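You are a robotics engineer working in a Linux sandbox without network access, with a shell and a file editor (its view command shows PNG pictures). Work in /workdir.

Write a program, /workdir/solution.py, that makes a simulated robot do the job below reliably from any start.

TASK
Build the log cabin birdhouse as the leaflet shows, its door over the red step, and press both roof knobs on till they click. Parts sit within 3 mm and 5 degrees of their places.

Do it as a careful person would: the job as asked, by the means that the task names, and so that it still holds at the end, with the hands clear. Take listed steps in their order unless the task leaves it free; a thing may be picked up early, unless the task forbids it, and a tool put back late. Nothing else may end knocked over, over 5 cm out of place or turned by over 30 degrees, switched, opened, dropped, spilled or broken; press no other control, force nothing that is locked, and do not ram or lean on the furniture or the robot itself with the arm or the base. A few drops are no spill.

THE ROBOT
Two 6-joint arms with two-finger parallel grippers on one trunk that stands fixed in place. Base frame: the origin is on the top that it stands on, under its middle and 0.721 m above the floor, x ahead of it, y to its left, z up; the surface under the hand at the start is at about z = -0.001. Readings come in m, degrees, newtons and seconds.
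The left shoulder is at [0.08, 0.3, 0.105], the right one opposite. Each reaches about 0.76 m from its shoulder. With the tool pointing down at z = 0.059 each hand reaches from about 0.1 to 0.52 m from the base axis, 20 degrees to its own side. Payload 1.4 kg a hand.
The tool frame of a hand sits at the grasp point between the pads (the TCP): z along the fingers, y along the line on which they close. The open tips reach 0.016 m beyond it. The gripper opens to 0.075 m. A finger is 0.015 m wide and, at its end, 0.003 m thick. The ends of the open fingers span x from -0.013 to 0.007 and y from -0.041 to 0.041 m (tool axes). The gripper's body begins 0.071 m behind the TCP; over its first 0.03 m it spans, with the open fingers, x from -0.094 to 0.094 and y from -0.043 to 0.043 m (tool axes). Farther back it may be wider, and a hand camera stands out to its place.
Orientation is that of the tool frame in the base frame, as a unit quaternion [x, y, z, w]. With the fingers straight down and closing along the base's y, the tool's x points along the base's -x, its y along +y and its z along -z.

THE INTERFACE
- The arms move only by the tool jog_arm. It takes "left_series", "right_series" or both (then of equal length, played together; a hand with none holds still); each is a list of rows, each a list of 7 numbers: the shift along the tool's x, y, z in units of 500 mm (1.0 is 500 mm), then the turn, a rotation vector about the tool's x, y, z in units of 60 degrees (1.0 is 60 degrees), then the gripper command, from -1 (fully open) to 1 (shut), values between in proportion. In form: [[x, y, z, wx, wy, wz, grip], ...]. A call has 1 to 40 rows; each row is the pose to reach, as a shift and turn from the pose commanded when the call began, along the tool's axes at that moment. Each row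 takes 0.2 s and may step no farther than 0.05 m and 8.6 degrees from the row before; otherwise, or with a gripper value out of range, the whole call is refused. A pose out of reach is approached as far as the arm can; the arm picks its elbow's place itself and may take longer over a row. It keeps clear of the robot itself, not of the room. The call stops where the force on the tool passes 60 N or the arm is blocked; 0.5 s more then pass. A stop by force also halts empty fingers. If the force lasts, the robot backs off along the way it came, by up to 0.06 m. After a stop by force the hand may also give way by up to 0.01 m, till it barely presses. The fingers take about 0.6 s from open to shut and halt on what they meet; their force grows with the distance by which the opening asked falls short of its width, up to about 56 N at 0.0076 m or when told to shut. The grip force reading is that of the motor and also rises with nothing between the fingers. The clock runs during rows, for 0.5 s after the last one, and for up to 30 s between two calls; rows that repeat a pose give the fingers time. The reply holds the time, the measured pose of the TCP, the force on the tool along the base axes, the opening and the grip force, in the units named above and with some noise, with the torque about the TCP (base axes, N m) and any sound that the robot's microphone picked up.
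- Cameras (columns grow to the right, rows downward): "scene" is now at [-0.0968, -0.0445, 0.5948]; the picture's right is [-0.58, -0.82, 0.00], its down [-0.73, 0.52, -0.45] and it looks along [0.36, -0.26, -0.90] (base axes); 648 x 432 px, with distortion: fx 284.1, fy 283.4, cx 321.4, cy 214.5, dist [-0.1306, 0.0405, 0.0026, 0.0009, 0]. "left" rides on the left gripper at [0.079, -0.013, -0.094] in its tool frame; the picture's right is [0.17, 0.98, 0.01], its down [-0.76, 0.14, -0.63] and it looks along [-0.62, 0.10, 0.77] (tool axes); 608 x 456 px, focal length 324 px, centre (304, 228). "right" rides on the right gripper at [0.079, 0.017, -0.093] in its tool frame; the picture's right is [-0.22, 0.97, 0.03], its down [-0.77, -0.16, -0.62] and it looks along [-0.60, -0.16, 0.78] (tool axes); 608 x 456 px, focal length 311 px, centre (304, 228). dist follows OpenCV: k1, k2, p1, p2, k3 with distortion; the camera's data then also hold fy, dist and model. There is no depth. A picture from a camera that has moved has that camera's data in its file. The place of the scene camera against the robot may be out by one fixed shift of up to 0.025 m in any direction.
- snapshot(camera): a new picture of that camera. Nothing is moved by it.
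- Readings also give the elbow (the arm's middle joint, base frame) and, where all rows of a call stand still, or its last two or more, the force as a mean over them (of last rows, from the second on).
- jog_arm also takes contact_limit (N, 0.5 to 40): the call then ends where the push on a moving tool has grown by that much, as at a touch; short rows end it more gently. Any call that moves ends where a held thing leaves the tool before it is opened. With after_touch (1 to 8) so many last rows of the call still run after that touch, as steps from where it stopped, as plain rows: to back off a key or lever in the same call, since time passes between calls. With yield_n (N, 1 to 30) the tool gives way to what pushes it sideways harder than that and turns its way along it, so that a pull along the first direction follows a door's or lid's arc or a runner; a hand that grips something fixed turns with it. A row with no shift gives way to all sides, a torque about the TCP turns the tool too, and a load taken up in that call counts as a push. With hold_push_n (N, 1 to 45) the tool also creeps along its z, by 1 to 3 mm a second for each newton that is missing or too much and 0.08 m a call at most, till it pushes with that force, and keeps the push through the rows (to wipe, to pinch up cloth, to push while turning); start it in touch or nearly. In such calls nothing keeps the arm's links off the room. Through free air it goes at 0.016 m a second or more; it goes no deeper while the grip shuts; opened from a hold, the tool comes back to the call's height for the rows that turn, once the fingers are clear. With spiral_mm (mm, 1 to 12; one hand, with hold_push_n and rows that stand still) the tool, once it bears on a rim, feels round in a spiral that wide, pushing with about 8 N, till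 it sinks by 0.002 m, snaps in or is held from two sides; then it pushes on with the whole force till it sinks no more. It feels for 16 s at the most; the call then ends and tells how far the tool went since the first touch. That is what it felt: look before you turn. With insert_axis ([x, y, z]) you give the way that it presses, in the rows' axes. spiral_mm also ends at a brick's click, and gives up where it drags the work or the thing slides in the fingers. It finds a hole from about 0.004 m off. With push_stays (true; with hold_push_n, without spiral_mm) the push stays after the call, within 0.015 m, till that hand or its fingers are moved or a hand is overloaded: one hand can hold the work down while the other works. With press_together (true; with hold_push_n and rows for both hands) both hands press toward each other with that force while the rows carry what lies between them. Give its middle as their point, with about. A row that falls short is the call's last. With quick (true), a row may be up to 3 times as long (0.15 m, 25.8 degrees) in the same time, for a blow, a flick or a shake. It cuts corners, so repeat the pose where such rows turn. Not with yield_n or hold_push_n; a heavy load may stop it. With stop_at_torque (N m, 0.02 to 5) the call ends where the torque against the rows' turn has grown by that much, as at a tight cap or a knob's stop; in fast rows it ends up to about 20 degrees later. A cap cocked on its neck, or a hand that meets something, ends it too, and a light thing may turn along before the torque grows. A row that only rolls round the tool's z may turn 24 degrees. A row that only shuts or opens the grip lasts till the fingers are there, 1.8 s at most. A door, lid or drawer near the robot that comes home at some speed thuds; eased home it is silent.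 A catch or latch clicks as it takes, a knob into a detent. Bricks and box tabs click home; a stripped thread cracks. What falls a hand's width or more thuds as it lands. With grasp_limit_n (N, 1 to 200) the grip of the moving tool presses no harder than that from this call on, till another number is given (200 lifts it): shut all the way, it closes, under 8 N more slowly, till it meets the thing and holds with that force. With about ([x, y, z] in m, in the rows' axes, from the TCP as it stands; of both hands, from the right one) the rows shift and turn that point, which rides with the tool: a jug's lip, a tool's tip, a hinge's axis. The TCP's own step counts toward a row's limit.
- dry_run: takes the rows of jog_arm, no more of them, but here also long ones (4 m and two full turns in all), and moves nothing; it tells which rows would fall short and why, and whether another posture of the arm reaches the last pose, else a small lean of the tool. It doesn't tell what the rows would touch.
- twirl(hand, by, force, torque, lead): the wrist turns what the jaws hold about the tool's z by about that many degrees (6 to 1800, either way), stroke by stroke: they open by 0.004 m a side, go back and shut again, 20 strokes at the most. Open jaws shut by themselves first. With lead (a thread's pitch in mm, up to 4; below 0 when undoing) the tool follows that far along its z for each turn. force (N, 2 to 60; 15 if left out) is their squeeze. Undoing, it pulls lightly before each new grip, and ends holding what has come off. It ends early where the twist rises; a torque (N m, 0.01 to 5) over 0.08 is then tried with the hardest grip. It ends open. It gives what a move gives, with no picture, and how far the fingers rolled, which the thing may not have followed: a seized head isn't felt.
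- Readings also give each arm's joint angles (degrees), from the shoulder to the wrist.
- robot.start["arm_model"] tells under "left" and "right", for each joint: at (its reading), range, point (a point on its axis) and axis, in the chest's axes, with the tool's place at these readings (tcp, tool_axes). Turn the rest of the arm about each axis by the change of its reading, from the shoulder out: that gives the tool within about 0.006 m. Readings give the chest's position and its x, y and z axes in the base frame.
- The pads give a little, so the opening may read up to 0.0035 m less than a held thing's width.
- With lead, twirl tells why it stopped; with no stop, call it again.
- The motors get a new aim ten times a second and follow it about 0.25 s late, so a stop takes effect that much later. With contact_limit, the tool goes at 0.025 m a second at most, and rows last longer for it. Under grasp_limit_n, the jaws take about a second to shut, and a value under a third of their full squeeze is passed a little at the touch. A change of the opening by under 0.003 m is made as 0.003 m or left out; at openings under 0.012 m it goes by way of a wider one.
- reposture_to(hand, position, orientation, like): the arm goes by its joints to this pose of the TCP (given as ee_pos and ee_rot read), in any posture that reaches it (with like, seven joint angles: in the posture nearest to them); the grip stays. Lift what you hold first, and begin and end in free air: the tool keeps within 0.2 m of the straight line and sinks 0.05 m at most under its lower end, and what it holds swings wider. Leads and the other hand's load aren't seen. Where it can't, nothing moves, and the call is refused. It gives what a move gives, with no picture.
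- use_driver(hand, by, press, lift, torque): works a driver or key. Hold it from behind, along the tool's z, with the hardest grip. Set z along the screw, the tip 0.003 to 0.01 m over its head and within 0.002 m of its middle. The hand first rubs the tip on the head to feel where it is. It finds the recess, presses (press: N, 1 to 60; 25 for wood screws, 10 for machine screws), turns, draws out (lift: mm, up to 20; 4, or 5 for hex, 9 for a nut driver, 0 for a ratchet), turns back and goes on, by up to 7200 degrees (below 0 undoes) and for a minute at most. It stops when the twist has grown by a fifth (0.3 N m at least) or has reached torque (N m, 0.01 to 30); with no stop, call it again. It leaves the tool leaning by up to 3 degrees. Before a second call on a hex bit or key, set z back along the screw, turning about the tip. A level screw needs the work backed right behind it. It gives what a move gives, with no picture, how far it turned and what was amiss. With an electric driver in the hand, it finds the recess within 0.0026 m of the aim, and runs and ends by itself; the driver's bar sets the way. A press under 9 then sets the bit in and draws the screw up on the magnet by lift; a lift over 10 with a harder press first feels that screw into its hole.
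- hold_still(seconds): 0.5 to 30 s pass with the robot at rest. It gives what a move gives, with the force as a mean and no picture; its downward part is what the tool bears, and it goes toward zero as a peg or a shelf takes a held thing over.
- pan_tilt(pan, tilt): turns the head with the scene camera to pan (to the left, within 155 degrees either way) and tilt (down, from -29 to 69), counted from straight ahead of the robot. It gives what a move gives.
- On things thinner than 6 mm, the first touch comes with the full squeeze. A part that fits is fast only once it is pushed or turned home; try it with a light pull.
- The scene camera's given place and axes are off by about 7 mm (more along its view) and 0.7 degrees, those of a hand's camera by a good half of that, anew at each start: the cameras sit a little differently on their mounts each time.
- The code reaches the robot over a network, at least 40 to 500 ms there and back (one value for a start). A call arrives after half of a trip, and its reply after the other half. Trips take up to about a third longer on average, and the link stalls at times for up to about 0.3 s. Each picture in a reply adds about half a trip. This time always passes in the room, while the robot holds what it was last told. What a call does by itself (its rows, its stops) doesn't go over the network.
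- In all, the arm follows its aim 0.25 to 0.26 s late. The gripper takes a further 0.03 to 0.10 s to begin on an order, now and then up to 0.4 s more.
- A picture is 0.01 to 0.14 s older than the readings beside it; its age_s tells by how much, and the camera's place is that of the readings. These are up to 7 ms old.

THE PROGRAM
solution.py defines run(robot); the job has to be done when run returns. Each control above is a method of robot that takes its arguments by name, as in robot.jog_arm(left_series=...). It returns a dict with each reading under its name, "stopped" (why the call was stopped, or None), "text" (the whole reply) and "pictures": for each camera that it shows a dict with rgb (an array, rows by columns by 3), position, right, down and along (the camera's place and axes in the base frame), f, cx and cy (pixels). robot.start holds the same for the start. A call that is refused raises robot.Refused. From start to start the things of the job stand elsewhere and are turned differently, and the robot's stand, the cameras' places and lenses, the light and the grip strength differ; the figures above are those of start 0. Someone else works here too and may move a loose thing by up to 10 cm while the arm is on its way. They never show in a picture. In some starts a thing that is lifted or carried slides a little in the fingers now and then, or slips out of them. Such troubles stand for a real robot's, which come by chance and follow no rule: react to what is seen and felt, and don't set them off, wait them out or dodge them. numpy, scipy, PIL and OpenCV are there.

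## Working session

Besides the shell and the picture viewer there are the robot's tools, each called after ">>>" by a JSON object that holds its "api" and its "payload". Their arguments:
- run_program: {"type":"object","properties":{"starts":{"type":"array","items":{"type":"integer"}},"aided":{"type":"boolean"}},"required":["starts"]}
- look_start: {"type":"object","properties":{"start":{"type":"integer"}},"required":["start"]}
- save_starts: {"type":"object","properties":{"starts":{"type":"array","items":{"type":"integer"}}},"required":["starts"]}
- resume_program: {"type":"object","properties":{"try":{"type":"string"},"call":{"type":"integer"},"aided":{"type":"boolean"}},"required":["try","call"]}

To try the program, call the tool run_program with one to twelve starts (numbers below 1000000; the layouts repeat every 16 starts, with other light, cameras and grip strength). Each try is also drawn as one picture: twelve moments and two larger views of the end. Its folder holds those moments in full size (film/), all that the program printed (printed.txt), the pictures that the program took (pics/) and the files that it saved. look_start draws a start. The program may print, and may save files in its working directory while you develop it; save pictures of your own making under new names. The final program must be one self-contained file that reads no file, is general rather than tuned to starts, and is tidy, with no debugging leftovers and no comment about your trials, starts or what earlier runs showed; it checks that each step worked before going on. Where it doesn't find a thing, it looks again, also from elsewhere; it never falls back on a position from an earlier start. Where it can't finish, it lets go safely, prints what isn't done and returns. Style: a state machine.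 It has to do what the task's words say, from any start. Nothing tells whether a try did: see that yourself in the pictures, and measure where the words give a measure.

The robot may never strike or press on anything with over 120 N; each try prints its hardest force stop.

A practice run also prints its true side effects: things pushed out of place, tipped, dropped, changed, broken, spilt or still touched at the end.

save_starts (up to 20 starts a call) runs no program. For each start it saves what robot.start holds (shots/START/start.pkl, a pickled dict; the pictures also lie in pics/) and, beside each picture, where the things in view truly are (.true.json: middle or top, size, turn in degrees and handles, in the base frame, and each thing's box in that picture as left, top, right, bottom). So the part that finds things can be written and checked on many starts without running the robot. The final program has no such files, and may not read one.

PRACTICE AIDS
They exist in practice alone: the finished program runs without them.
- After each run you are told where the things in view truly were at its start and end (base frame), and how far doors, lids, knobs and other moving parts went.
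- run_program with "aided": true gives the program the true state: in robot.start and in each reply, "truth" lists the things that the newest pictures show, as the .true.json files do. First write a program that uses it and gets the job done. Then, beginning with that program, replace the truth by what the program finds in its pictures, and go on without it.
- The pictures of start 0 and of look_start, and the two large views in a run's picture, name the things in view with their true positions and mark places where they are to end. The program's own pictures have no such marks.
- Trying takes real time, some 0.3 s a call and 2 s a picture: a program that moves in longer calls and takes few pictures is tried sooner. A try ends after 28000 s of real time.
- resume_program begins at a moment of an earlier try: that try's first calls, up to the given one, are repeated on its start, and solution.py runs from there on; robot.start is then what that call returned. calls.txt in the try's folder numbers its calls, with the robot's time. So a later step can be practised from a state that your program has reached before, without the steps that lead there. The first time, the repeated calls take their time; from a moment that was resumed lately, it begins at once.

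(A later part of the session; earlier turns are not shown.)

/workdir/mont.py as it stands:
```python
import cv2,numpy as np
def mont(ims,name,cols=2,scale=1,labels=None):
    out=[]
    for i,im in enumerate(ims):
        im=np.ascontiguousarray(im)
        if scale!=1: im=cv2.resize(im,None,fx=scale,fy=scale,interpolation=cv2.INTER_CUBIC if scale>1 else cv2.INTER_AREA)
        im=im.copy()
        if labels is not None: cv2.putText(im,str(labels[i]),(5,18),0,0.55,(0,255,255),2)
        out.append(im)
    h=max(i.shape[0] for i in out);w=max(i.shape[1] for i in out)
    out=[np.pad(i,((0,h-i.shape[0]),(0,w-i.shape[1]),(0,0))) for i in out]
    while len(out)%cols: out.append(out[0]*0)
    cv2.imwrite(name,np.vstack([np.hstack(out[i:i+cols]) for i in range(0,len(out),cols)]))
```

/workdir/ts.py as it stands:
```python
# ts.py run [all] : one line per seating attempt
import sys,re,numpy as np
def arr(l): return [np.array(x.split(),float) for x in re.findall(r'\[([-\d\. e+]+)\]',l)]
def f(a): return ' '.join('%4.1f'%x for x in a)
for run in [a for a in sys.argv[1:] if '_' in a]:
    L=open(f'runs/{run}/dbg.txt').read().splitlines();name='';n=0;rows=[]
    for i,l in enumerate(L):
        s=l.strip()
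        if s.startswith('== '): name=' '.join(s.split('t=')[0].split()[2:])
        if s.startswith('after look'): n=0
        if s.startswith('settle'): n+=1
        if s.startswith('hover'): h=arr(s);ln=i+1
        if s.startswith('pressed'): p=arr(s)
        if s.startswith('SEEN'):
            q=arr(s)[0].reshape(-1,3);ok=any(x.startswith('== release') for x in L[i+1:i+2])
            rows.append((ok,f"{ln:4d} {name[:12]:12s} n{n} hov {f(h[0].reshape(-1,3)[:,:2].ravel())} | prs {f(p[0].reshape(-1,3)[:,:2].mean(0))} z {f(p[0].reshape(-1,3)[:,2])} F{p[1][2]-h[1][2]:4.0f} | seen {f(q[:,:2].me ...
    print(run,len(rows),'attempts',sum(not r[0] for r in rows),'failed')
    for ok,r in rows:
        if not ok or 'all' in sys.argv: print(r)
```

>>> {"api": "run_program", "payload": {"starts": [64,65,66,67,68,69,70,71,72,73,74,75], "aided": true}}

```text
start 64: the program ran to its end; ended at 1146 s after 802 calls; force stops 0; side effects: none; picture: runs/019_start64/film.png
truly, at the start (base frame, m): birdhouse floor middle [0.267, -0.264, 0.012], turned 87.0 degrees; long log middle [0.204, -0.695, 0.014], turned 171.0 degrees; long log middle [0.213, -0.651, 0.014], turned -2.0 degrees; short log middle [0.364, -0.127, 0.014], turned -9.0 degrees; short log middle [0.377, -0.072, 0.014], turned -2.0 degrees; long log middle [0.222, -0.61, 0.014], turned -6.0 degrees; long log middle [0.216, -0.547, 0.014], turned -9.0 degrees; short log middle [0.377, -0.031, 0.014], turned -7.0 degrees; short log middle [0.381, 0.031, 0.014], turned -9.0 degrees; long log middle [0.235, -0.505, 0.014], turned 176.0 degrees; long log middle [0.217, -0.459, 0.014], turned -11.0 degrees; short log middle [0.399, 0.067, 0.014], turned 167.0 degrees; short log middle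 [0.396, 0.114, 0.014], turned -7.0 degrees; door gable middle [0.261, -0.028, 0.053], turned -98.0 degrees; plain gable middle [0.185, -0.024, 0.053], turned -102.0 degrees; birdhouse roof middle [0.036, -0.574, 0.044], turned -99.0 degrees
truly, at the end (base frame, m): birdhouse floor middle [0.267, -0.264, 0.012], turned 87.0 degrees; long log middle [0.206, -0.261, 0.044], turned -94.0 degrees; short log middle [0.254, -0.205, 0.034], turned -3.0 degrees; short log middle [0.248, -0.321, 0.034], turned -3.0 degrees; long log middle [0.206, -0.261, 0.025], turned 87.0 degrees; short log middle [0.247, -0.321, 0.054], turned -3.0 degrees; short log middle [0.255, -0.206, 0.054], turned -3.0 degrees; long log middle [0.206, -0.261, 0.064], turned 86.0 degrees; short log middle [0.247, -0.321, 0.074], turned -3.0 degrees; short log middle [0.256, -0.206, 0.074], turned -4.0 degrees; plain gable middle [0.206, -0.26, 0.122], turned -94.0 degrees; birdhouse roof middle [0.251, -0.263, 0.119], turned -94.0 degrees; roof knob middle [0.297, -0.266, 0.169], turned -141.0 degrees; roof knob middle [0.206, -0.26, 0.169], turned 165.0 degrees; roof tray middle [0.135, -0.566, 0.005], turned 87.0 degrees
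drop plain gable 13
carry: DEV drop
grasp: there is no room to take the knob that way
grasp: the arm fell short
grasp: there is no room to take the knob that way
grasp: there is no room to take the knob that way
approach: there is no clear way
The birdhouse is built and both knobs have clicked.
final 17 worst short log 6 [-0.7, -2.0, -0.5] 
placed 17 pictures 138 real 1755 cpu 283 sim 1144.7

start 65: the program ran to its end; ended at 1341 s after 1037 calls; force stops 0; side effects: none; picture: runs/019_start65/film.png
truly, at the start (base frame, m): birdhouse floor middle [0.19, -0.484, 0.004], turned 130.0 degrees; long log middle [-0.084, -0.809, 0.006], turned -44.0 degrees; long log middle [-0.061, -0.776, 0.006], turned -46.0 degrees; short log middle [0.327, -0.346, 0.006], turned -35.0 degrees; short log middle [0.361, -0.309, 0.006], turned -47.0 degrees; long log middle [-0.037, -0.736, 0.006], turned -39.0 degrees; long log middle [-0.014, -0.678, 0.006], turned -32.0 degrees; short log middle [0.385, -0.244, 0.006], turned -48.0 degrees; short log middle [0.425, -0.225, 0.006], turned -43.0 degrees; long log middle [0.027, -0.659, 0.006], turned 146.0 degrees; long log middle [0.054, -0.613, 0.006], turned -32.0 degrees; short log middle [0.448, -0.19, 0.006], turned -48.0 degrees; short log middle [0.484, -0.141, 0.006], turned -38.0 degrees; door gable middle [0.262, -0.192, 0.045], turned -148.0 degrees; plain gable middle [0.215, -0.157, 0.045], turned -134.0 degrees; birdhouse roof middle [-0.2, -0.599, 0.035], turned 157.0 degrees
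truly, at the end (base frame, m): birdhouse floor middle [0.19, -0.485, 0.004], turned 130.0 degrees; long log middle [0.144, -0.525, 0.056], turned 130.0 degrees; short log middle [0.141, -0.451, 0.026], turned -140.0 degrees; long log middle [0.144, -0.524, 0.036], turned -50.0 degrees; long log middle [0.143, -0.524, 0.017], turned 130.0 degrees; plain gable middle [0.144, -0.525, 0.114], turned 130.0 degrees; birdhouse roof middle [0.179, -0.497, 0.111], turned 129.0 degrees; roof knob middle [0.214, -0.469, 0.162], turned 25.0 degrees; roof knob middle [0.31, -0.096, 0.006], turned -65.0 degrees; gable tray middle [0.347, -0.189, -0.003], turned 48.0 degrees; roof tray middle [-0.091, -0.662, -0.003], turned 53.0 degrees
seat: the short log doesn't go in
seat: the knob doesn't go in
seat: the knob doesn't go in
seat: the knob doesn't go in
seat: the knob doesn't go in
seat: the knob doesn't go in
seat: the knob doesn't go in
seat: the knob doesn't go in
seat: the knob doesn't go in
seat: the knob doesn't go in
seat: the knob doesn't go in
seat: the knob doesn't go in
Not done: knob 1, knob 2, pressing the knobs home
final 13 worst door gable [-3.2, 0.3, -0.5] 
placed 15 pictures 196 real 2307 cpu 164 sim 1339.3

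start 66: the program ran to its end; ended at 972 s after 716 calls; force stops 0; side effects: none; picture: runs/019_start66/film.png
truly, at the start (base frame, m): birdhouse floor middle [0.359, -0.253, 0.01], turned 97.0 degrees; long log middle [0.328, -0.7, 0.013], turned -173.0 degrees; long log middle [0.312, -0.652, 0.013], turned -2.0 degrees; short log middle [0.396, -0.081, 0.013], turned -14.0 degrees; short log middle [0.397, -0.04, 0.013], turned -9.0 degrees; long log middle [0.315, -0.605, 0.013], turned 5.0 degrees; long log middle [0.33, -0.554, 0.013], turned -1.0 degrees; short log middle [0.41, 0.005, 0.013], turned -14.0 degrees; short log middle [0.393, 0.054, 0.013], turned -8.0 degrees; long log middle [0.312, -0.508, 0.013], turned 176.0 degrees; long log middle [0.323, -0.452, 0.013], turned -10.0 degrees; short log middle [0.414, 0.105, 0.013], turned 5.0 degrees; short log middle [0.425, 0.143, 0.013], turned 1.0 degrees; door gable middle [0.267, -0.013, 0.051], turned -93.0 degrees; plain gable middle [0.204, -0.003, 0.051], turned -86.0 degrees; birdhouse roof middle [0.057, -0.623, 0.039], turned 172.0 degrees
truly, at the end (base frame, m): birdhouse floor middle [0.359, -0.253, 0.01], turned 97.0 degrees; long log middle [0.299, -0.258, 0.062], turned 97.0 degrees; long log middle [0.299, -0.259, 0.043], turned 97.0 degrees; short log middle [0.35, -0.312, 0.033], turned 7.0 degrees; short log middle [0.336, -0.196, 0.033], turned 7.0 degrees; short log middle [0.351, -0.311, 0.053], turned 6.0 degrees; short log middle [0.337, -0.196, 0.053], turned 7.0 degrees; long log middle [0.299, -0.26, 0.023], turned -83.0 degrees; short log middle [0.35, -0.311, 0.072], turned 6.0 degrees; short log middle [0.338, -0.196, 0.072],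 turned 6.0 degrees; plain gable middle [0.299, -0.258, 0.12], turned -84.0 degrees; birdhouse roof middle [0.343, -0.254, 0.118], turned -83.0 degrees; roof knob middle [0.299, -0.258, 0.167], turned -175.0 degrees; roof knob middle [0.389, -0.249, 0.167], turned 151.0 degrees; roof tray middle [0.238, -0.576, 0.003], turned 89.0 degrees; birdhouse leaflet middle [-0.15, -0.28, 0.13], turned 70.0 degrees
drop knob 2 17
carry: DEV drop
The birdhouse is built and both knobs have clicked.
final 17 worst long log 6 [2.3, -0.8, -0.5] 
placed 17 pictures 124 real 1441 cpu 144 sim 970.6

start 67: the program ran to its end; ended at 1037 s after 774 calls; force stops 0; side effects: none; picture: runs/019_start67/film.png
truly, at the start (base frame, m): birdhouse floor middle [0.334, -0.283, 0.012], turned 83.0 degrees; long log middle [0.355, -0.756, 0.015], turned -8.0 degrees; long log middle [0.359, -0.704, 0.015], turned -3.0 degrees; short log middle [0.433, -0.134, 0.015], turned -7.0 degrees; short log middle [0.437, -0.072, 0.015], turned -3.0 degrees; long log middle [0.373, -0.638, 0.015], turned -13.0 degrees; long log middle [0.373, -0.602, 0.015], turned 168.0 degrees; short log middle [0.448, -0.021, 0.015], turned 3.0 degrees; short log middle [0.444, 0.021, 0.015], turned -1.0 degrees; long log middle [0.386, -0.551, 0.015], turned -13.0 degrees; short log middle [0.428, 0.07, 0.015], turned 8.0 degrees; short log middle [0.426, 0.133, 0.015], turned -1.0 degrees; door gable middle [0.322, -0.062, 0.053], turned -107.0 degrees; plain gable middle [0.242, -0.059, 0.053], turned -89.0 degrees; birdhouse roof middle [0.166, -0.694, 0.042], turned -111.0 degrees; roof knob middle [0.295, 0.116, 0.015], turned -5.0 degrees
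truly, at the end (base frame, m): birdhouse floor middle [0.335, -0.283, 0.012], turned 83.0 degrees; long log middle [0.274, -0.274, 0.065], turned 82.0 degrees; short log middle [0.312, -0.338, 0.035], turned -7.0 degrees; short log middle [0.327, -0.223, 0.035], turned -7.0 degrees; long log middle [0.275, -0.275, 0.045], turned 83.0 degrees; short log middle [0.312, -0.338, 0.055], turned -7.0 degrees; short log middle [0.326, -0.223, 0.055], turned -7.0 degrees; long log middle [0.274, -0.275, 0.025], turned 83.0 degrees; short log middle [0.311, -0.338, 0.075], turned -7.0 degrees; short log middle [0.327, -0.223, 0.075], turned -7.0 degrees; plain gable middle [0.275, -0.275, 0.123], turned -98.0 degrees; birdhouse roof middle [0.32, -0.28, 0.12], turned -98.0 degrees; roof knob middle [0.275, -0.275, 0.17], turned -64.0 degrees; roof knob middle [0.364, -0.287, 0.17], turned 161.0 degrees; roof tray middle [0.287, -0.609, 0.006], turned 79.0 degrees; birdhouse leaflet middle [-0.14, -0.302, 0.132], turned 85.0 degrees
drop long log 1 10
carry: DEV drop
The birdhouse is built and both knobs have clicked.
final 17 worst long log 6 [1.5, 0.6, 0.5] 
placed 17 pictures 130 real 1534 cpu 161 sim 1035.7

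start 68: the program ran to its end; ended at 1074 s after 654 calls; force stops 0; side effects: none; picture: runs/019_start68/film.png
truly, at the start (base frame, m): birdhouse floor middle [0.25, -0.458, 0.009], turned -29.0 degrees; long log middle [0.059, -0.859, 0.012], turned -28.0 degrees; long log middle [0.096, -0.808, 0.012], turned -29.0 degrees; short log middle [0.382, -0.352, 0.012], turned -37.0 degrees; short log middle [0.419, -0.318, 0.012], turned -31.0 degrees; long log middle [0.12, -0.765, 0.012], turned -28.0 degrees; long log middle [0.126, -0.717, 0.012], turned -19.0 degrees; short log middle [0.429, -0.26, 0.012], turned -46.0 degrees; short log middle [0.471, -0.224, 0.012], turned -30.0 degrees; long log middle [0.146, -0.664, 0.012], turned -23.0 degrees; long log middle [0.192, -0.628, 0.012], turned -26.0 degrees; short log middle [0.509, -0.195, 0.012], turned -27.0 degrees; short log middle [0.524, -0.14, 0.012], turned -34.0 degrees; door gable middle [0.324, -0.208, 0.05], turned -140.0 degrees; plain gable middle [0.262, -0.174, 0.05], turned 48.0 degrees; birdhouse roof middle [-0.115, -0.617, 0.038], turned -19.0 degrees
truly, at the end (base frame, m): birdhouse floor middle [0.251, -0.458, 0.009], turned -29.0 degrees; short log middle [0.208, -0.416, 0.032], turned -119.0 degrees; short log middle [0.309, -0.473, 0.032], turned -119.0 degrees; long log middle [0.281, -0.405, 0.042], turned -30.0 degrees; short log middle [0.309, -0.473, 0.052], turned -119.0 degrees; long log middle [0.28, -0.405, 0.022], turned -29.0 degrees; short log middle [0.31, -0.473, 0.071], turned -119.0 degrees; birdhouse roof middle [0.259, -0.443, 0.117], turned -29.0 degrees; roof knob middle [0.389, -0.084, 0.012], turned 36.0 degrees; roof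 knob middle [0.237, -0.484, 0.167], turned 95.0 degrees; roof tray middle [0.052, -0.699, 0.002], turned 61.0 degrees; gable tray middle [0.389, -0.205, 0.002], turned 54.0 degrees
drop door gable 11
carry: DEV drop
carry: the knob has shifted in the hand
press: a knob isn't on its peg
choose: no knob can be reached
choose: no knob can be reached
choose: no knob can be reached
choose: no knob can be reached
choose: no knob can be reached
choose: no knob can be reached
choose: no knob can be reached
choose: no knob can be reached
choose: no knob can be reached
choose: no knob can be reached
choose: no knob can be reached
Not done: knob 2, pressing the knobs home
final 16 worst long log 6 [1.0, -1.0, -0.5] 
placed 16 pictures 119 real 1557 cpu 194 sim 1071.8

start 69: the program ran to its end; ended at 1243 s after 721 calls; force stops 0; side effects: none; picture: runs/019_start69/film.png
truly, at the start (base frame, m): birdhouse floor middle [0.357, -0.211, 0.009], turned 89.0 degrees; long log middle [0.448, -0.628, 0.012], turned 11.0 degrees; long log middle [0.442, -0.565, 0.012], turned 7.0 degrees; short log middle [0.408, -0.021, 0.012], turned 6.0 degrees; short log middle [0.397, 0.027, 0.012], turned -3.0 degrees; long log middle [0.428, -0.523, 0.012], turned 12.0 degrees; long log middle [0.419, -0.475, 0.012], turned 19.0 degrees; short log middle [0.394, 0.069, 0.012], turned -3.0 degrees; short log middle [0.396, 0.125, 0.012], turned 6.0 degrees; long log middle [0.395, -0.434, 0.012], turned 20.0 degrees; long log middle [0.388, -0.382, 0.012], turned -166.0 degrees; short log middle [0.402, 0.175, 0.012], turned 7.0 degrees; short log middle [0.406, 0.224, 0.012], turned -177.0 degrees; door gable middle [0.292, 0.062, 0.05], turned -97.0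 degrees; plain gable middle [0.223, 0.049, 0.05], turned -99.0 degrees; birdhouse roof middle [0.256, -0.611, 0.039], turned 99.0 degrees
truly, at the end (base frame, m): birdhouse floor middle [0.357, -0.211, 0.009], turned 89.0 degrees; long log middle [0.296, -0.21, 0.062], turned 89.0 degrees; long log middle [0.386, -0.212, 0.042], turned 89.0 degrees; short log middle [0.34, -0.27, 0.032], turned -1.0 degrees; short log middle [0.342, -0.153, 0.032], turned -1.0 degrees; long log middle [0.296, -0.21, 0.042], turned 89.0 degrees; long log middle [0.386, -0.212, 0.062], turned 89.0 degrees; short log middle [0.34, -0.269, 0.052], turned -1.0 degrees; short log middle [0.343, -0.153, 0.052], turned -1.0 degrees; long log middle [0.296, -0.211, 0.022], turned 89.0 degrees; long log middle [0.386, -0.212, 0.022], turned -91.0 degrees; short log middle [0.342, -0.153, 0.072], turned -1.0 degrees; short log middle [0.34, -0.269, 0.072], turned 179.0 degrees; door gable middle [0.386, -0.212, 0.12], turned -91.0 degrees; plain gable middle [0.296, -0.211, 0.12], turned -91.0 degrees; birdhouse roof middle [0.342, -0.211, 0.117], turned 89.0 degrees
drop short log 6 18
set_down: DEV drop
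The birdhouse is built and both knobs have clicked.
final 15 worst short log 1 [-1.3, -0.0, 0.5] 
placed 17 pictures 127 real 1699 cpu 196 sim 1240.8

start 70: the program ran to its end; ended at 1226 s after 687 calls; force stops 0; side effects: none; picture: runs/019_start70/film.png
truly, at the start (base frame, m): birdhouse floor middle [0.272, -0.216, 0.011], turned 105.0 degrees; long log middle [0.384, -0.647, 0.014], turned -8.0 degrees; long log middle [0.395, -0.595, 0.014], turned -2.0 degrees; short log middle [0.358, -0.046, 0.014], turned 6.0 degrees; short log middle [0.355, 0.006, 0.014], turned 179.0 degrees; long log middle [0.384, -0.555, 0.014], turned -3.0 degrees; long log middle [0.396, -0.519, 0.014], turned -5.0 degrees; short log middle [0.372, 0.062, 0.014], turned 12.0 degrees; short log middle [0.355, 0.12, 0.014], turned 2.0 degrees; long log middle [0.405, -0.471, 0.014], turned 1.0 degrees; long log middle [0.378, -0.427, 0.014], turned 3.0 degrees; short log middle [0.354, 0.158, 0.014], turned 5.0 degrees; short log middle [0.334, 0.196, 0.014], turned 0.0 degrees; door gable middle [0.176, 0.009, 0.052], turned -92.0 degrees; plain gable middle [0.25, 0.026, 0.052], turned -86.0 degrees; birdhouse roof middle [0.151, -0.547, 0.04], turned 12.0 degrees
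truly, at the end (base frame, m): birdhouse floor middle [0.272, -0.216, 0.011], turned 105.0 degrees; long log middle [0.214, -0.232, 0.064], turned 104.0 degrees; long log middle [0.301, -0.209, 0.064], turned 104.0 degrees; short log middle [0.272, -0.276, 0.034], turned 15.0 degrees; short log middle [0.243, -0.164, 0.034], turned -165.0 degrees; long log middle [0.301, -0.209, 0.024], turned 105.0 degrees; long log middle [0.301, -0.209, 0.044], turned 105.0 degrees; short log middle [0.272, -0.277, 0.054], turned 15.0 degrees; short log middle [0.243, -0.165, 0.054], turned 14.0 degrees; long log middle [0.214, -0.232, 0.044], turned 105.0 degrees; long log middle [0.214, -0.232, 0.024], turned 105.0 degrees; short log middle [0.243, -0.164, 0.074], turned 15.0 degrees; short log middle [0.272, -0.277, 0.074], turned 15.0 degrees; door gable middle [0.301, -0.209, 0.122], turned -76.0 degrees; plain gable middle [0.283, 0.028, 0.014], turned -91.0 degrees; birdhouse roof middle [0.151, -0.547, 0.04], turned 12.0 degrees
drop long log 1 12
carry: DEV drop
choose: no gable can be reached
choose: no gable can be reached
choose: no gable can be reached
choose: no gable can be reached
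choose: no gable can be reached
choose: no gable can be reached
choose: no gable can be reached
choose: no gable can be reached
choose: no gable can be reached
choose: no gable can be reached
choose: no gable can be reached
Not done: plain gable, roof, knob 1, knob 2, pressing the knobs home
final 13 worst short log 4 [-1.2, -1.2, 0.5] 
placed 13 pictures 121 real 1912 cpu 478 sim 1224.5

start 71: the program ran to its end; ended at 1051 s after 720 calls; force stops 0; side effects: none; picture: runs/019_start71/film.png
truly, at the start (base frame, m): birdhouse floor middle [0.268, -0.261, 0.007], turned 174.0 degrees; long log middle [0.314, -0.706, 0.01], turned -179.0 degrees; long log middle [0.313, -0.657, 0.01], turned 2.0 degrees; short log middle [0.408, -0.088, 0.01], turned -3.0 degrees; short log middle [0.41, -0.039, 0.01], turned -2.0 degrees; long log middle [0.311, -0.608, 0.01], turned 3.0 degrees; long log middle [0.295, -0.55, 0.01], turned 14.0 degrees; short log middle [0.423, 0.016, 0.01], turned 18.0 degrees; short log middle [0.403, 0.062, 0.01], turned -176.0 degrees; long log middle [0.3, -0.496, 0.01], turned 2.0 degrees; long log middle [0.307, -0.462, 0.01], turned 3.0 degrees; short log middle [0.412, 0.104, 0.01], turned -2.0 degrees; short log middle [0.423, 0.153, 0.01], turned 1.0 degrees; door gable middle [0.27, 0.004, 0.048], turned -85.0 degrees; plain gable middle [0.209, -0.008, 0.048], turned -92.0 degrees; birdhouse roof middle [0.064, -0.56, 0.036], turned 159.0 degrees
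truly, at the end (base frame, m): birdhouse floor middle [0.268, -0.261, 0.007], turned 174.0 degrees; long log middle [0.263, -0.322, 0.039], turned -6.0 degrees; short log middle [0.324, -0.283, 0.03], turned 84.0 degrees; short log middle [0.209, -0.271, 0.03], turned 84.0 degrees; long log middle [0.271, -0.232, 0.039], turned -6.0 degrees; short log middle [0.325, -0.283, 0.049], turned 84.0 degrees; short log middle [0.21, -0.271, 0.049], turned -96.0 degrees; long log middle [0.262, -0.322, 0.02], turned -6.0 degrees; long log middle [0.271, -0.232, 0.02], turned -6.0 degrees; short log middle [0.324, -0.283, 0.069], turned 84.0 degrees; short log middle [0.209, -0.271, 0.069], turned 84.0 degrees; birdhouse roof middle [0.267, -0.278, 0.115], turned -6.0 degrees; roof knob middle [0.262, -0.322, 0.164], turned -148.0 degrees; roof knob middle [0.271, -0.232, 0.164], turned -175.0 degrees; roof tray middle [0.219, -0.587, 0.0], turned 92.0 degrees; birdhouse leaflet middle [-0.165, -0.312, 0.126], turned 85.0 degrees
drop long log 1 8
carry: DEV drop
The birdhouse is built and both knobs have clicked.
final 17 worst long log 4 [-1.4, 0.2, -0.5] 
placed 17 pictures 121 real 1480 cpu 147 sim 1048.4

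start 72: the program ran to its end; ended at 1029 s after 719 calls; force stops 0; side effects: none; picture: runs/019_start72/film.png
truly, at the start (base frame, m): birdhouse floor middle [0.259, -0.23, 0.007], turned 97.0 degrees; long log middle [0.423, -0.656, 0.009], turned -156.0 degrees; long log middle [0.404, -0.616, 0.009], turned 24.0 degrees; short log middle [0.332, -0.032, 0.009], turned 0.0 degrees; short log middle [0.3, 0.004, 0.009], turned 180.0 degrees; long log middle [0.39, -0.57, 0.009], turned 14.0 degrees; long log middle [0.38, -0.527, 0.009], turned 12.0 degrees; short log middle [0.323, 0.059, 0.009], turned 1.0 degrees; short log middle [0.313, 0.098, 0.009], turned 7.0 degrees; long log middle [0.369, -0.469, 0.009], turned -166.0 degrees; long log middle [0.347, -0.426, 0.009], turned 6.0 degrees; short log middle [0.291, 0.147, 0.009], turned 5.0 degrees; short log middle [0.284, 0.185, 0.009], turned 4.0 degrees; door gable middle [0.123, -0.003, 0.048], turned -82.0 degrees; plain gable middle [0.2, -0.004, 0.048], turned -79.0 degrees; birdhouse roof middle [0.119, -0.613, 0.036], turned 151.0 degrees
truly, at the end (base frame, m): birdhouse floor middle [0.259, -0.23, 0.007], turned 97.0 degrees; long log middle [0.198, -0.237, 0.059], turned 97.0 degrees; short log middle [0.249, -0.289, 0.029], turned 7.0 degrees; short log middle [0.235, -0.174, 0.029], turned -173.0 degrees; long log middle [0.198, -0.237, 0.039], turned 97.0 degrees; short log middle [0.25, -0.289, 0.049], turned 7.0 degrees; short log middle [0.249, -0.29, 0.069], turned 7.0 degrees; long log middle [0.198, -0.237, 0.02], turned -83.0 degrees; short log middle [0.236, -0.174, 0.049], turned -173.0 degrees; short log middle [0.235, -0.174, 0.069],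 turned -173.0 degrees; plain gable middle [0.198, -0.237, 0.117], turned -83.0 degrees; birdhouse roof middle [0.243, -0.232, 0.115], turned -83.0 degrees; roof knob middle [0.198, -0.237, 0.164], turned -54.0 degrees; roof knob middle [0.287, -0.227, 0.164], turned -71.0 degrees; roof tray middle [0.301, -0.565, 0.0], turned 106.0 degrees
drop knob 1 17
carry: DEV drop
grasp: the fingers missed the knob
grasp: there is no room to take the knob that way
The birdhouse is built and both knobs have clicked.
final 17 worst short log 1 [0.7, 1.1, -0.5] 
placed 17 pictures 122 real 1465 cpu 143 sim 1027.5

start 73: the program ran to its end; ended at 978 s after 732 calls; force stops 0; side effects: none; picture: runs/019_start73/film.png
truly, at the start (base frame, m): birdhouse floor middle [0.282, -0.273, 0.011], turned -91.0 degrees; long log middle [0.278, -0.715, 0.014], turned 2.0 degrees; long log middle [0.288, -0.653, 0.014], turned -14.0 degrees; short log middle [0.378, -0.117, 0.014], turned -3.0 degrees; short log middle [0.37, -0.074, 0.014], turned 3.0 degrees; long log middle [0.295, -0.614, 0.014], turned -10.0 degrees; long log middle [0.301, -0.575, 0.014], turned -5.0 degrees; short log middle [0.39, -0.028, 0.014], turned -3.0 degrees; short log middle [0.367, 0.03, 0.014], turned -14.0 degrees; long log middle [0.304, -0.526, 0.014], turned -4.0 degrees; long log middle [0.286, -0.466, 0.014], turned -6.0 degrees; short log middle [0.377, 0.073, 0.014], turned -11.0 degrees; short log middle [0.379, 0.132, 0.014], turned -10.0 degrees; door gable middle [0.181, -0.028, 0.052], turned -87.0 degrees; plain gable middle [0.259, -0.048, 0.052], turned 99.0 degrees; birdhouse roof middle [0.073, -0.59, 0.04], turned -19.0 degrees
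truly, at the end (base frame, m): birdhouse floor middle [0.282, -0.273, 0.011], turned -91.0 degrees; short log middle [0.297, -0.331, 0.034], turned -1.0 degrees; short log middle [0.3, -0.215, 0.034], turned -1.0 degrees; long log middle [0.253, -0.273, 0.044], turned 88.0 degrees; long log middle [0.254, -0.273, 0.063], turned 88.0 degrees; short log middle [0.301, -0.215, 0.053], turned -2.0 degrees; short log middle [0.297, -0.332, 0.053], turned -1.0 degrees; long log middle [0.253, -0.272, 0.024], turned 89.0 degrees; short log middle [0.302, -0.216, 0.073], turned 178.0 degrees; short log middle [0.298, -0.332, 0.073], turned 178.0 degrees; door gable middle [0.255, -0.272, 0.121], turned -92.0 degrees; birdhouse roof middle [0.3, -0.273, 0.119], turned 88.0 degrees; roof knob middle [0.345, -0.275, 0.168], turned -94.0 degrees; roof knob middle [0.255, -0.272, 0.168], turned 83.0 degrees; roof tray middle [0.207, -0.594, 0.004], turned 86.0 degrees; birdhouse leaflet middle [-0.194, -0.331, 0.13], turned 81.0 degrees
drop plain gable 11
carry: DEV drop
press: a knob isn't on its peg
press: a knob isn't on its peg
press: a knob didn't click
press: a knob didn't click
Not done: setting plain gable true
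final 17 worst short log 5 [0.7, 3.0, -0.5] 
placed 17 pictures 125 real 1602 cpu 140 sim 976.6

start 74: the program ran to its end; ended at 1111 s after 789 calls; force stops 0; side effects: none; picture: runs/019_start74/film.png
truly, at the start (base frame, m): birdhouse floor middle [0.257, -0.248, 0.011], turned -13.0 degrees; long log middle [0.311, -0.688, 0.014], turned -175.0 degrees; long log middle [0.314, -0.63, 0.014], turned 8.0 degrees; short log middle [0.376, -0.071, 0.014], turned -4.0 degrees; short log middle [0.374, -0.024, 0.014], turned 6.0 degrees; long log middle [0.319, -0.589, 0.014], turned 5.0 degrees; long log middle [0.299, -0.541, 0.014], turned -5.0 degrees; short log middle [0.38, 0.025, 0.014], turned -169.0 degrees; short log middle [0.378, 0.083, 0.014], turned -2.0 degrees; long log middle [0.296, -0.501, 0.014], turned -3.0 degrees; long log middle [0.314, -0.452, 0.014], turned -172.0 degrees; short log middle [0.367, 0.123, 0.014], turned 2.0 degrees; short log middle [0.355, 0.177, 0.014], turned 1.0 degrees; door gable middle [0.158, 0.021, 0.052], turned 90.0 degrees; plain gable middle [0.227, 0.018, 0.052], turned 78.0 degrees; birdhouse roof middle [0.075, -0.571, 0.041], turned 28.0 degrees
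truly, at the end (base frame, m): birdhouse floor middle [0.257, -0.249, 0.011], turned -13.0 degrees; short log middle [0.317, -0.247, 0.034], turned 77.0 degrees; long log middle [0.27, -0.19, 0.044], turned -13.0 degrees; long log middle [0.251, -0.278, 0.044], turned -13.0 degrees; long log middle [0.25, -0.277, 0.024], turned -13.0 degrees; long log middle [0.27, -0.189, 0.024], turned 167.0 degrees; birdhouse roof middle [0.261, -0.233, 0.119], turned 167.0 degrees; roof knob middle [0.251, -0.278, 0.169], turned 62.0 degrees; roof knob middle [0.271, -0.189, 0.169], turned -132.0 degrees; roof tray middle [0.225, -0.572, 0.005], turned 94.0 degrees
drop long log 6 18
carry: DEV drop
carry: there is no clear way
carry: there is no clear way
grasp: stopped in row 6 (right hand): the held thing left the tool; the commanded pose is now the measured one
grasp: there is no room to take the knob that way
grasp: there is no room to take the knob that way
grasp: the arm fell short
The birdhouse is built and both knobs have clicked.
final 17 worst short log 4 [0.8, 0.6, 0.5] 
placed 17 pictures 128 real 1537 cpu 149 sim 1109.0

start 75: the program ran to its end; ended at 1374 s after 909 calls; force stops 0; side effects: none; picture: runs/019_start75/film.png
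truly, at the start (base frame, m): birdhouse floor middle [0.376, -0.276, 0.011], turned 93.0 degrees; long log middle [0.414, -0.703, 0.014], turned 1.0 degrees; long log middle [0.4, -0.653, 0.014], turned -2.0 degrees; short log middle [0.436, -0.074, 0.014], turned -9.0 degrees; short log middle [0.407, -0.018, 0.014], turned 8.0 degrees; long log middle [0.397, -0.607, 0.014], turned 2.0 degrees; long log middle [0.409, -0.557, 0.014], turned 1.0 degrees; short log middle [0.434, 0.024, 0.014], turned 3.0 degrees; short log middle [0.419, 0.07, 0.014], turned 6.0 degrees; long log middle [0.413, -0.517, 0.014], turned -4.0 degrees; long log middle [0.394, -0.457, 0.014], turned 10.0 degrees; short log middle [0.426, 0.111, 0.014], turned 9.0 degrees; short log middle [0.437, 0.166, 0.014], turned -5.0 degrees; door gable middle [0.243, -0.015, 0.052], turned -98.0 degrees; plain gable middle [0.286, -0.016, 0.052], turned 81.0 degrees; birdhouse roof middle [0.188, -0.612, 0.041], turned 176.0 degrees
truly, at the end (base frame, m): birdhouse floor middle [0.376, -0.276, 0.011], turned 93.0 degrees; long log middle [0.315, -0.28, 0.064], turned 93.0 degrees; short log middle [0.358, -0.219, 0.034], turned 2.0 degrees; short log middle [0.363, -0.335, 0.034], turned 3.0 degrees; long log middle [0.316, -0.279, 0.044], turned 93.0 degrees; short log middle [0.364, -0.335, 0.054], turned 3.0 degrees; short log middle [0.357, -0.219, 0.054], turned 3.0 degrees; long log middle [0.315, -0.279, 0.024], turned 93.0 degrees; short log middle [0.364, -0.335, 0.074], turned 3.0 degrees; short log middle [0.357, -0.219, 0.074], turned 3.0 degrees; plain gable middle [0.316, -0.279, 0.122], turned 93.0 degrees; birdhouse roof middle [0.36, -0.277, 0.119], turned -88.0 degrees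; roof knob middle [0.316, -0.279, 0.169], turned 152.0 degrees; roof knob middle [0.406, -0.275, 0.169], turned 11.0 degrees; roof tray middle [0.318, -0.585, 0.005], turned 92.0 degrees
drop long log 4 14
carry: DEV drop
grasp: there is no room to take the short log that way
seat: the gable doesn't go in
The birdhouse is built and both knobs have clicked.
final 17 worst door gable [-0.6, -1.0, 0.5] 
placed 17 pictures 157 real 2083 cpu 375 sim 1371.9
```

```bash
cd /workdir; python ts.py 019_start65 | head -24; grep -n "== carry knob 1" runs/019_start65/dbg.txt | head -2; awk '/== carry knob 1/{c++} c==1' runs/019_start65/dbg.txt | grep -v settle | head -50 | cut -c1-200
```

```text
019_start65 53 attempts 38 failed
 647 short log 5  n5 hov -0.5 -0.2 -0.5 -0.1 | prs  0.8 -3.0 z  4.0  4.3 F   9 | seen -1.6 -1.6 z  5.6  7.1 NO
 664 short log 5  n2 hov  0.5 -0.0  0.5 -0.0 | prs  0.1 -2.1 z  4.8  5.4 F   6 | seen -1.8 -1.6 z  5.9  7.0 NO
 685 short log 5  n6 hov -0.1  0.4 -0.1  0.4 | prs  1.7 -0.5 z  3.8  4.4 F   5 | seen  0.1  0.2 z  3.9  6.4 NO
 767 short log 6  n5 hov -0.5  0.1 -0.5  0.2 | prs  1.0 -0.8 z  1.2  1.6 F   5 | seen  1.4 -0.9 z  2.3  3.3 NO
 786 short log 6  n4 hov  0.2 -0.5  0.2 -0.1 | prs  1.6 -0.5 z  1.3  1.8 F   9 | seen  1.8 -0.8 z  2.2  3.4 NO
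1010 knob 1       n2 hov  0.1  0.4 | prs  1.7 -0.4 z  3.8 F   9 | seen  2.0 -0.2 z  5.1 NO
1030 knob 1       n6 hov  0.1 -0.6 | prs  0.9 -0.3 z  4.4 F   6 | seen  1.4 -0.2 z  5.7 NO
1045 knob 1       n1 hov  0.0  0.0 | prs  1.0 -0.1 z  4.5 F   5 | seen  1.4 -0.3 z  5.7 NO
1069 knob 1       n2 hov  0.3 -0.2 | prs  1.9  0.0 z  4.9 F   5 | seen  2.0 -0.1 z  5.7 NO
1087 knob 1       n4 hov -0.4 -0.1 | prs  2.1  0.4 z  4.7 F   7 | seen  2.0 -0.2 z  5.6 NO
1104 knob 1       n3 hov -0.0 -0.4 | prs  1.8  0.0 z  4.8 F   9 | seen  2.2  0.0 z  6.2 NO
1144 knob 1       n1 hov  0.2 -0.2 | prs  1.2 -0.1 z  4.0 F   7 | seen  1.4 -0.1 z  5.3 NO
1160 knob 1       n2 hov  0.1 -0.3 | prs  1.4  0.3 z  4.6 F   7 | seen  1.9  0.1 z  6.1 NO
1175 knob 1       n1 hov  0.3  0.3 | prs  1.7  0.2 z  4.9 F   4 | seen  1.8 -0.1 z  6.2 NO
1199 knob 1       n2 hov -0.1 -0.1 | prs  2.7 -0.1 z  5.0 F  10 | seen  2.7 -0.3 z  5.8 NO
1215 knob 1       n2 hov -0.3 -0.3 | prs  2.4 -0.2 z  4.6 F  10 | seen  2.6 -0.2 z  5.8 NO
1230 knob 1       n1 hov  0.2  0.3 | prs  2.6  0.3 z  5.0 F   4 | seen  2.6  0.0 z  5.8 NO
1269 knob 1       n1 hov -0.2  0.0 | prs  2.2 -0.3 z  4.6 F   6 | seen  2.3 -0.2 z  5.6 NO
1287 knob 1       n4 hov -0.1 -0.2 | prs  1.4 -0.5 z  4.8 F   4 | seen  1.7 -0.1 z  5.8 NO
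1302 knob 1       n1 hov  0.2  0.0 | prs  1.5 -0.9 z  4.8 F   6 | seen  1.7 -0.2 z  5.8 NO
1329 knob 1       n5 hov -0.6 -0.1 | prs  1.2  0.2 z  4.8 F  10 | seen  1.5  0.3 z  6.3 NO
1345 knob 1       n2 hov -0.2  0.2 | prs  1.6 -0.1 z  4.5 F   6 | seen  1.6  0.0 z  5.8 NO
1362 knob 1       n3 hov -0.3 -0.1 | prs  1.1 -0.8 z  4.9 F   8 | seen  1.3 -0.4 z  6.3 NO
996:== carry knob 1 t=793 call 599
1055:== carry knob 1 t=834 call 631
== carry knob 1 t=793 call 599
     fit 103 knob@186,-451 n=41 sc=0.73 m=0.55 [ 0.7 -0.2  0.7  0.7  1.8 -0. ] sd [2.  0.4 2.  1.5 1.8 0.5]
     fit 103 floor@166,-496 n=263 sc=0.84 m=0.75 [-0.1  0.3 -0.9 -0.3 -0.  -0.3] sd [1.4 1.3 0.8 0.3 0.3 0.4]
     fit 103 floor@166,-496 n=13 sc=0.87 m=0.67 [ 0.1  0.3 -0.1  0.1 -0.  -0. ] sd [1.  1.  0.7 0.2 0.2 0.3]
     fit 103 gable@200,-467 n=13 sc=0.84 m=0.67 [-0.   0.1  0.   0.  -0.  -0. ] sd [1.5 1.3 0.8 0.8 0.3 0.7]
== seat knob 1 t=798 call 602
   before look [-0.5  0.4 16.9]
     fit 104 knob@200,-468 n=42 sc=0.69 m=0.57 [ 0.2  0.   0.4  0.2  0.8 -0. ] sd [1.7 0.3 1.8 1.  1.9 0.5]
     fit 104 floor@166,-496 n=270 sc=0.82 m=0.73 [-0.1  0.4 -0.9 -0.2 -0.  -0.2] sd [0.9 0.8 0.7 0.2 0.2 0.3]
     fit 104 floor@166,-496 n=12 sc=0.87 m=0.67 [ 0.1  0.3 -0.1  0.1 -0.   0. ] sd [0.8 0.7 0.6 0.2 0.2 0.3]
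     fit 104 gable@200,-467 n=18 sc=0.86 m=0.67 [0.1 0.1 0.  0.1 0.  0. ] sd [1.4 0.9 0.7 0.6 0.3 0.7]
   after look [-0.2  0.3 17.4]
   hover [ 0.1  0.4 12.7] [-1.   1.8 -2.6]
   pressed 4 [ 1.5 -0.7  5.5] [ 0.2 -0.6  0.2]
   pressed -3 [ 1.7 -0.4  3.8] [ 0.8 -1.5  6.3]
     fit 105 knob@199,-466 n=42 sc=0.73 m=0.54 [ 0.3 -0.   0.4  0.1  0.5 -0. ] sd [0.9 0.3 1.1 1.  1.4 0.6]
     fit 105 floor@166,-496 n=235 sc=0.83 m=0.69 [-0.7 -0.3 -1.3 -0.3  0.  -0. ] sd [2.4 2.3 1.7 0.5 0.5 0.6]
     fit 105 floor@166,-496 n=13 sc=0.87 m=0.67 [ 0.3 -0.  -0.1  0.  -0.1  0.1] sd [1.3 1.3 1.2 0.4 0.4 0.5]
     fit 105 gable@200,-467 n=0 sc=0.00 m=0.00 [0. 0. 0. 0. 0. 0.] sd [1.7 1.3 1.2 0.6 0.4 0.9]
   SEEN [ 2.  -0.2  5.1]
   before look [-1.3  0.1 18. ]
     fit 106 knob@201,-469 n=43 sc=0.72 m=0.60 [ 0.  -0.   0.1  0.1  0.  -0. ] sd [1.7 0.2 1.7 0.8 1.8 0.6]
     fit 106 floor@166,-496 n=277 sc=0.83 m=0.71 [-0.3  0.4 -1.1 -0.2 -0.1 -0.4] sd [1.3 1.3 0.8 0.3 0.3 0.4]
     fit 106 floor@166,-496 n=12 sc=0.87 m=0.67 [ 0.1  0.2 -0.   0.  -0.  -0. ] sd [1.  1.  0.7 0.2 0.2 0.4]
     fit 106 gable@200,-467 n=23 sc=0.84 m=0.67 [ 0.4  0.1 -0.1 -0.1  0.   0.1] sd [1.6 1.2 0.8 0.6 0.3 0.8]
   after look [-1.7 -0.4 18.3]
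   hover [ 0.1 -0.6 13.7] [-0.8 -0.1  0.6]
   pressed 4 [ 0.8 -0.3  5.2] [ 1.8 -0.7  2.4]
   pressed -3 [ 0.9 -0.3  4.4] [ 1.2 -1.1  6.9]
     fit 107 knob@199,-467 n=42 sc=0.73 m=0.54 [ 0.2  0.   0.2  0.1  0.1 -0. ] sd [0.8 0.2 1.  0.9 1.3 0.6]
     fit 107 floor@166,-496 n=233 sc=0.82 m=0.69 [-0.9  0.1 -1.1 -0.2  0.1 -0.5] sd [2.4 2.4 1.7 0.5 0.5 0.7]
     fit 107 floor@166,-496 n=13 sc=0.87 m=0.67 [ 0.6  0.2 -0.3  0.1 -0.1  0.2] sd [1.3 1.3 1.2 0.4 0.4 0.5]
     fit 107 gable@200,-467 n=0 sc=0.00 m=0.00 [0. 0. 0. 0. 0. 0.] sd [1.5 1.4 1.2 0.7 0.4 1. ]
   SEEN [ 1.4 -0.2  5.7]
   before look [ 0.   0.7 18.4]
     fit 108 knob@199,-468 n=42 sc=0.71 m=0.58 [-0.   0.  -0.   0.1  0.2 -0. ] sd [1.7 0.2 1.7 0.8 1.8 0.6]
     fit 108 floor@166,-496 n=273 sc=0.82 m=0.74 [-0.4  0.2 -1.2 -0.2 -0.  -0.6] sd [1.3 1.3 0.7 0.3 0.3 0.4]
     fit 108 floor@166,-496 n=13 sc=0.87 m=0.67 [ 0.3  0.3 -0.1  0.1 -0.   0.1] sd [1.  1.  0.7 0.2 0.2 0.4]
     fit 108 gable@200,-467 n=19 sc=0.87 m=0.67 [-0.1  0.  -0.  -0.  -0.  -0. ] sd [1.4 1.3 0.8 0.6 0.3 0.9]
   after look [ 0.1  0.5 18.7]
   hover [ 0.   0.  13.9] [1.1 0.3 2.2]
   pressed 4 [ 1.  -0.3  5.3] [ 1.8 -1.7  3.5]
   pressed -3 [ 1.  -0.1  4.5] [ 0.8 -0.1  7.1]
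     fit 109 knob@199,-467 n=42 sc=0.74 m=0.55 [ 0.1 -0.   0.2  0.1  0.  -0. ] sd [0.8 0.2 1.  0.9 1.3 0.6]
     fit 109 floor@166,-496 n=234 sc=0.82 m=0.71 [-0.9 -0.1 -1.2 -0.2  0.1 -0.6] sd [2.4 2.3 1.7 0.5 0.5 0.7]
     fit 109 floor@166,-496 n=13 sc=0.87 m=0.67 [ 0.7  0.2 -0.3  0.1 -0.1  0.1] sd [1.3 1.3 1.2 0.4 0.4 0.5]
     fit 109 gable@200,-467 n=0 sc=0.00 m=0.00 [0. 0. 0. 0. 0. 0.] sd [1.7 1.4 1.2 0.7 0.4 1. ]
   SEEN [ 1.4 -0.3  5.7]
!! SETBACK the knob doesn't go in
== recover knob 1 t=832 call 630
```

```bash
cd /workdir; cat tv.py; grep -n "TRUTH" runs/019_start65/dbg.txt | cut -c1-200 | tail -8
```

```text
# tv.py run nos... [s=scale] [c=x0,y0,x1,y1] [raw] [g=gamma]: overlay of traced fits
import sys,pickle,cv2,numpy as np
from mont import *
P,T=pickle.load(open(f'runs/{sys.argv[1]}/trace.pkl','rb'));o=dict(a.split('=') for a in sys.argv[2:] if '=' in a);s=float(o.get('s',1));ims=[];nos=[int(a) for a in sys.argv[2:] if a.lstrip('-').isdigit()]
for n in nos:
    im=cv2.resize(cv2.imdecode(P[n]['png'],1),None,fx=s,fy=s,interpolation=cv2.INTER_CUBIC);im=(255*(im/255.)**float(o.get('g',1))).astype(np.uint8)
    for k,t in enumerate([t for t in T if t['no']==n%len(P) and 'raw' not in sys.argv and o.get('only','') in t['name']]):
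        for p,w in zip((t['px']+.5)*s-.5,t['w']): cv2.circle(im,(int(p[0]*16),int(p[1]*16)),12,(0,0,255) if w<.4 else [(0,255,0),(255,255,0),(255,0,255),(0,255,255)][k%4],-1,cv2.LINE_AA,4)
    if 'c' in o: x0,y0,x1,y1=(np.array(o['c'].split(','),float)*s).astype(int);im=im[y0:y1,x0:x1]
    ims.append(im)
mont(ims,'v/t.png',int(o.get('n',2)),1,nos)
824:   TRUTH {'long log 6': [-1.1, -0.1, -0.5], 'short log 5': [-0.8, -0.6, -0.5], 'short log 6': [-1.3, 1.7, -0.5]}
887:   TRUTH {'short log 5': [-0.2, 0.2, -0.5], 'short log 6': [-0.6, 1.1, -0.5], 'door gable': [-0.4, 0.6, -0.5]}
940:   TRUTH {'short log 6': [-0.6, 1.1, -0.5], 'door gable': [-0.4, 0.6, -0.5], 'plain gable': [-1.1, -0.1, -0.5]}
984:   TRUTH {'door gable': [-1.1, 1.2, -0.5], 'plain gable': [-1.1, -0.1, -0.5], 'roof': [-0.8, 1.7, -1.0]}
1707:   TRUTH {'door gable': [-3.2, 0.3, -0.5], 'plain gable': [-1.1, -0.1, -0.5], 'roof': [-2.1, 0.1, -1.0]}
1708:   TRUTH {'door gable': [-3.2, 0.3, -0.5], 'plain gable': [-1.1, -0.1, -0.5], 'roof': [-2.1, 0.1, -1.0]}
1709:   TRUTH {'door gable': [-3.2, 0.3, -0.5], 'plain gable': [-1.1, -0.1, -0.5], 'roof': [-2.1, 0.1, -1.0]}
1710:   TRUTH {'door gable': [-3.2, 0.3, -0.5], 'plain gable': [-1.1, -0.1, -0.5], 'roof': [-2.1, 0.1, -1.0]}
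```

```bash
cd /workdir; python tv.py 019_start65 104 105 s=1.3; for r in 016 019; do for d in runs/${r}_*; do python ts.py ${d#runs/} all | grep knob | head -3 | cut -c5- | sed "s/^/${d#runs/0} /"; done; done | cut -c1-110
```

```text
16_start50  knob 1       n3 hov  0.2 -0.4 | prs -0.1 -0.2 z  0.2 F   3 | seen -0.2 -0.4 z  1.0 
16_start50  knob 2       n2 hov -0.2  0.0 | prs  0.5 -0.7 z  0.4 F   2 | seen  0.1 -0.7 z  0.9 
16_start52  knob 1       n1 hov  0.1 -0.1 | prs  0.8 -1.1 z  1.3 F   2 | seen  1.2 -0.8 z  1.9 
16_start52  knob 2       n2 hov  0.3  0.1 | prs  0.8 -0.3 z  1.3 F   2 | seen  2.5  0.4 z  2.1 
16_start54  knob 1       n3 hov -0.3 -0.1 | prs -0.2  0.1 z  0.8 F   3 | seen  0.0  0.0 z  1.3 
16_start54  knob 2       n2 hov -0.1  0.5 | prs -0.9  0.5 z  0.2 F   2 | seen -0.9  0.4 z  0.4 
16_start55  knob 1       n1 hov -0.1  0.4 | prs  0.0 -0.8 z  0.3 F   6 | seen -0.1 -0.5 z  0.2 
16_start55  knob 2       n2 hov -0.2  0.4 | prs  0.6  0.3 z  0.5 F   4 | seen  0.6  0.2 z  1.2 
16_start56  knob 1       n4 hov -0.3  0.5 | prs  0.0 -0.4 z  0.3 F   5 | seen -0.1 -0.1 z  0.9 
16_start56  knob 2       n2 hov  0.3 -0.1 | prs -0.3 -0.3 z  0.3 F   4 | seen -0.2 -0.3 z  1.0 
16_start57  knob 1       n4 hov -0.0  0.1 | prs  0.1 -0.3 z  0.5 F   6 | seen  0.3 -0.2 z  0.7 
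16_start57  knob 2       n2 hov  0.3 -0.1 | prs  0.4  0.2 z  0.8 F   5 | seen  0.3  0.0 z  1.0 
16_start59  knob 1       n1 hov  0.3 -0.0 | prs  0.1  0.3 z  0.7 F   2 | seen  0.1 -0.1 z  0.5 
16_start59  knob 2       n6 hov  0.5  0.3 | prs -0.5 -0.2 z  1.5 F   1 | seen -0.3 -0.4 z  1.1 
16_start61  knob 1       n8 hov  0.7 -0.6 | prs -0.4 -0.5 z  0.1 F   6 | seen -0.5 -0.1 z  0.4 
16_start61  knob 2       n3 hov -0.2  0.3 | prs  0.7  0.1 z -0.1 F   4 | seen -0.8  0.3 z  0.8 
16_start62  knob 1       n6 hov -0.5 -0.0 | prs -1.1  0.1 z  0.9 F   2 | seen -1.0  0.2 z  0.9 
16_start62  knob 2       n1 hov  0.1 -0.1 | prs -0.9  0.3 z  0.2 F   0 | seen -0.5  0.2 z  0.8 
16_start63  knob 1       n4 hov -0.4  0.2 | prs -0.3  0.4 z  0.7 F   2 | seen -0.4 -0.1 z  0.9 
16_start63  knob 2       n4 hov  0.1  0.1 | prs  0.6 -0.4 z  0.7 F   4 | seen  0.1 -0.5 z  1.0 
19_start64  knob 1       n5 hov -0.3 -0.2 | prs  1.4 -0.5 z -0.4 F   2 | seen  0.9 -0.4 z  0.2 
19_start64  knob 2       n1 hov  0.1 -0.2 | prs -0.3 -0.4 z  0.7 F   3 | seen -0.2 -0.5 z  0.9 
19_start65  knob 1       n2 hov  0.1  0.4 | prs  1.7 -0.4 z  3.8 F   9 | seen  2.0 -0.2 z  5.1 NO
19_start65  knob 1       n6 hov  0.1 -0.6 | prs  0.9 -0.3 z  4.4 F   6 | seen  1.4 -0.2 z  5.7 NO
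19_start65  knob 1       n1 hov  0.0  0.0 | prs  1.0 -0.1 z  4.5 F   5 | seen  1.4 -0.3 z  5.7 NO
19_start66  knob 1       n4 hov -0.5 -0.4 | prs -0.5  0.2 z -0.2 F   5 | seen -1.0  0.2 z -0.1 
19_start66  knob 2       n3 hov  0.0 -0.1 | prs -0.4 -0.5 z  0.7 F   4 | seen -1.2 -0.3 z  1.1 
19_start67  knob 1       n2 hov -0.3  0.4 | prs  0.1 -0.2 z  0.4 F  -0 | seen -0.3 -0.5 z  0.6 
19_start67  knob 2       n3 hov -0.4 -0.3 | prs  0.3  0.0 z  1.0 F   4 | seen  0.2 -0.3 z  1.1 
19_start68  knob 1       n3 hov -0.3  0.2 | prs  1.0  0.5 z  2.2 F   4 | seen  0.9 -0.4 z  3.0 
19_start69  knob 1       n1 hov  0.4  0.3 | prs  0.1 -0.6 z  0.6 F   2 | seen  0.1 -0.3 z  1.0 
19_start69  knob 2       n2 hov -0.3  0.4 | prs -0.7  0.0 z  0.6 F   6 | seen -0.9  0.5 z  0.6 
19_start71  knob 1       n5 hov  0.1 -0.4 | prs  0.3 -0.1 z  1.1 F   5 | seen  0.8  0.0 z  1.4 
19_start71  knob 2       n2 hov -0.1 -0.0 | prs  0.4  0.1 z  0.7 F   6 | seen  1.1  0.0 z  1.3 
19_start72  knob 1       n2 hov  0.1  0.4 | prs  0.9  0.4 z  2.7 F   2 | seen  0.5  0.4 z  3.7 
19_start72  knob 2       n2 hov  0.4 -0.1 | prs -0.4  0.2 z  0.7 F   2 | seen -0.4 -0.1 z  0.8 
19_start73  knob 1       n8 hov -0.2  0.2 | prs -1.9 -0.1 z  2.4 F   3 | seen -1.7  0.0 z  2.3 
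19_start73  knob 2       n1 hov -0.1 -0.3 | prs  0.5 -0.5 z  0.3 F   2 | seen  0.4 -0.3 z  0.8 
19_start74  knob 1       n5 hov -0.2 -0.2 | prs -0.6  0.7 z  0.3 F   4 | seen -0.9  0.5 z  0.9 
19_start74  knob 2       n7 hov  0.5  0.5 | prs  0.9 -0.8 z  1.2 F   6 | seen  0.5 -0.4 z  1.6 
19_start75  knob 1       n4 hov -0.1  0.1 | prs  0.3 -0.3 z 11.1 F   1 | seen  0.3 -0.3 z 11.9 NO
19_start75  knob 1       n2 hov  0.3  0.1 | prs  0.6  0.0 z  2.8 F   5 | seen  1.6 -0.2 z  3.1 
19_start75  knob 2       n3 hov  0.1  0.1 | prs -0.3 -0.2 z  0.9 F   4 | seen  0.0 -0.1 z  1.6 
```

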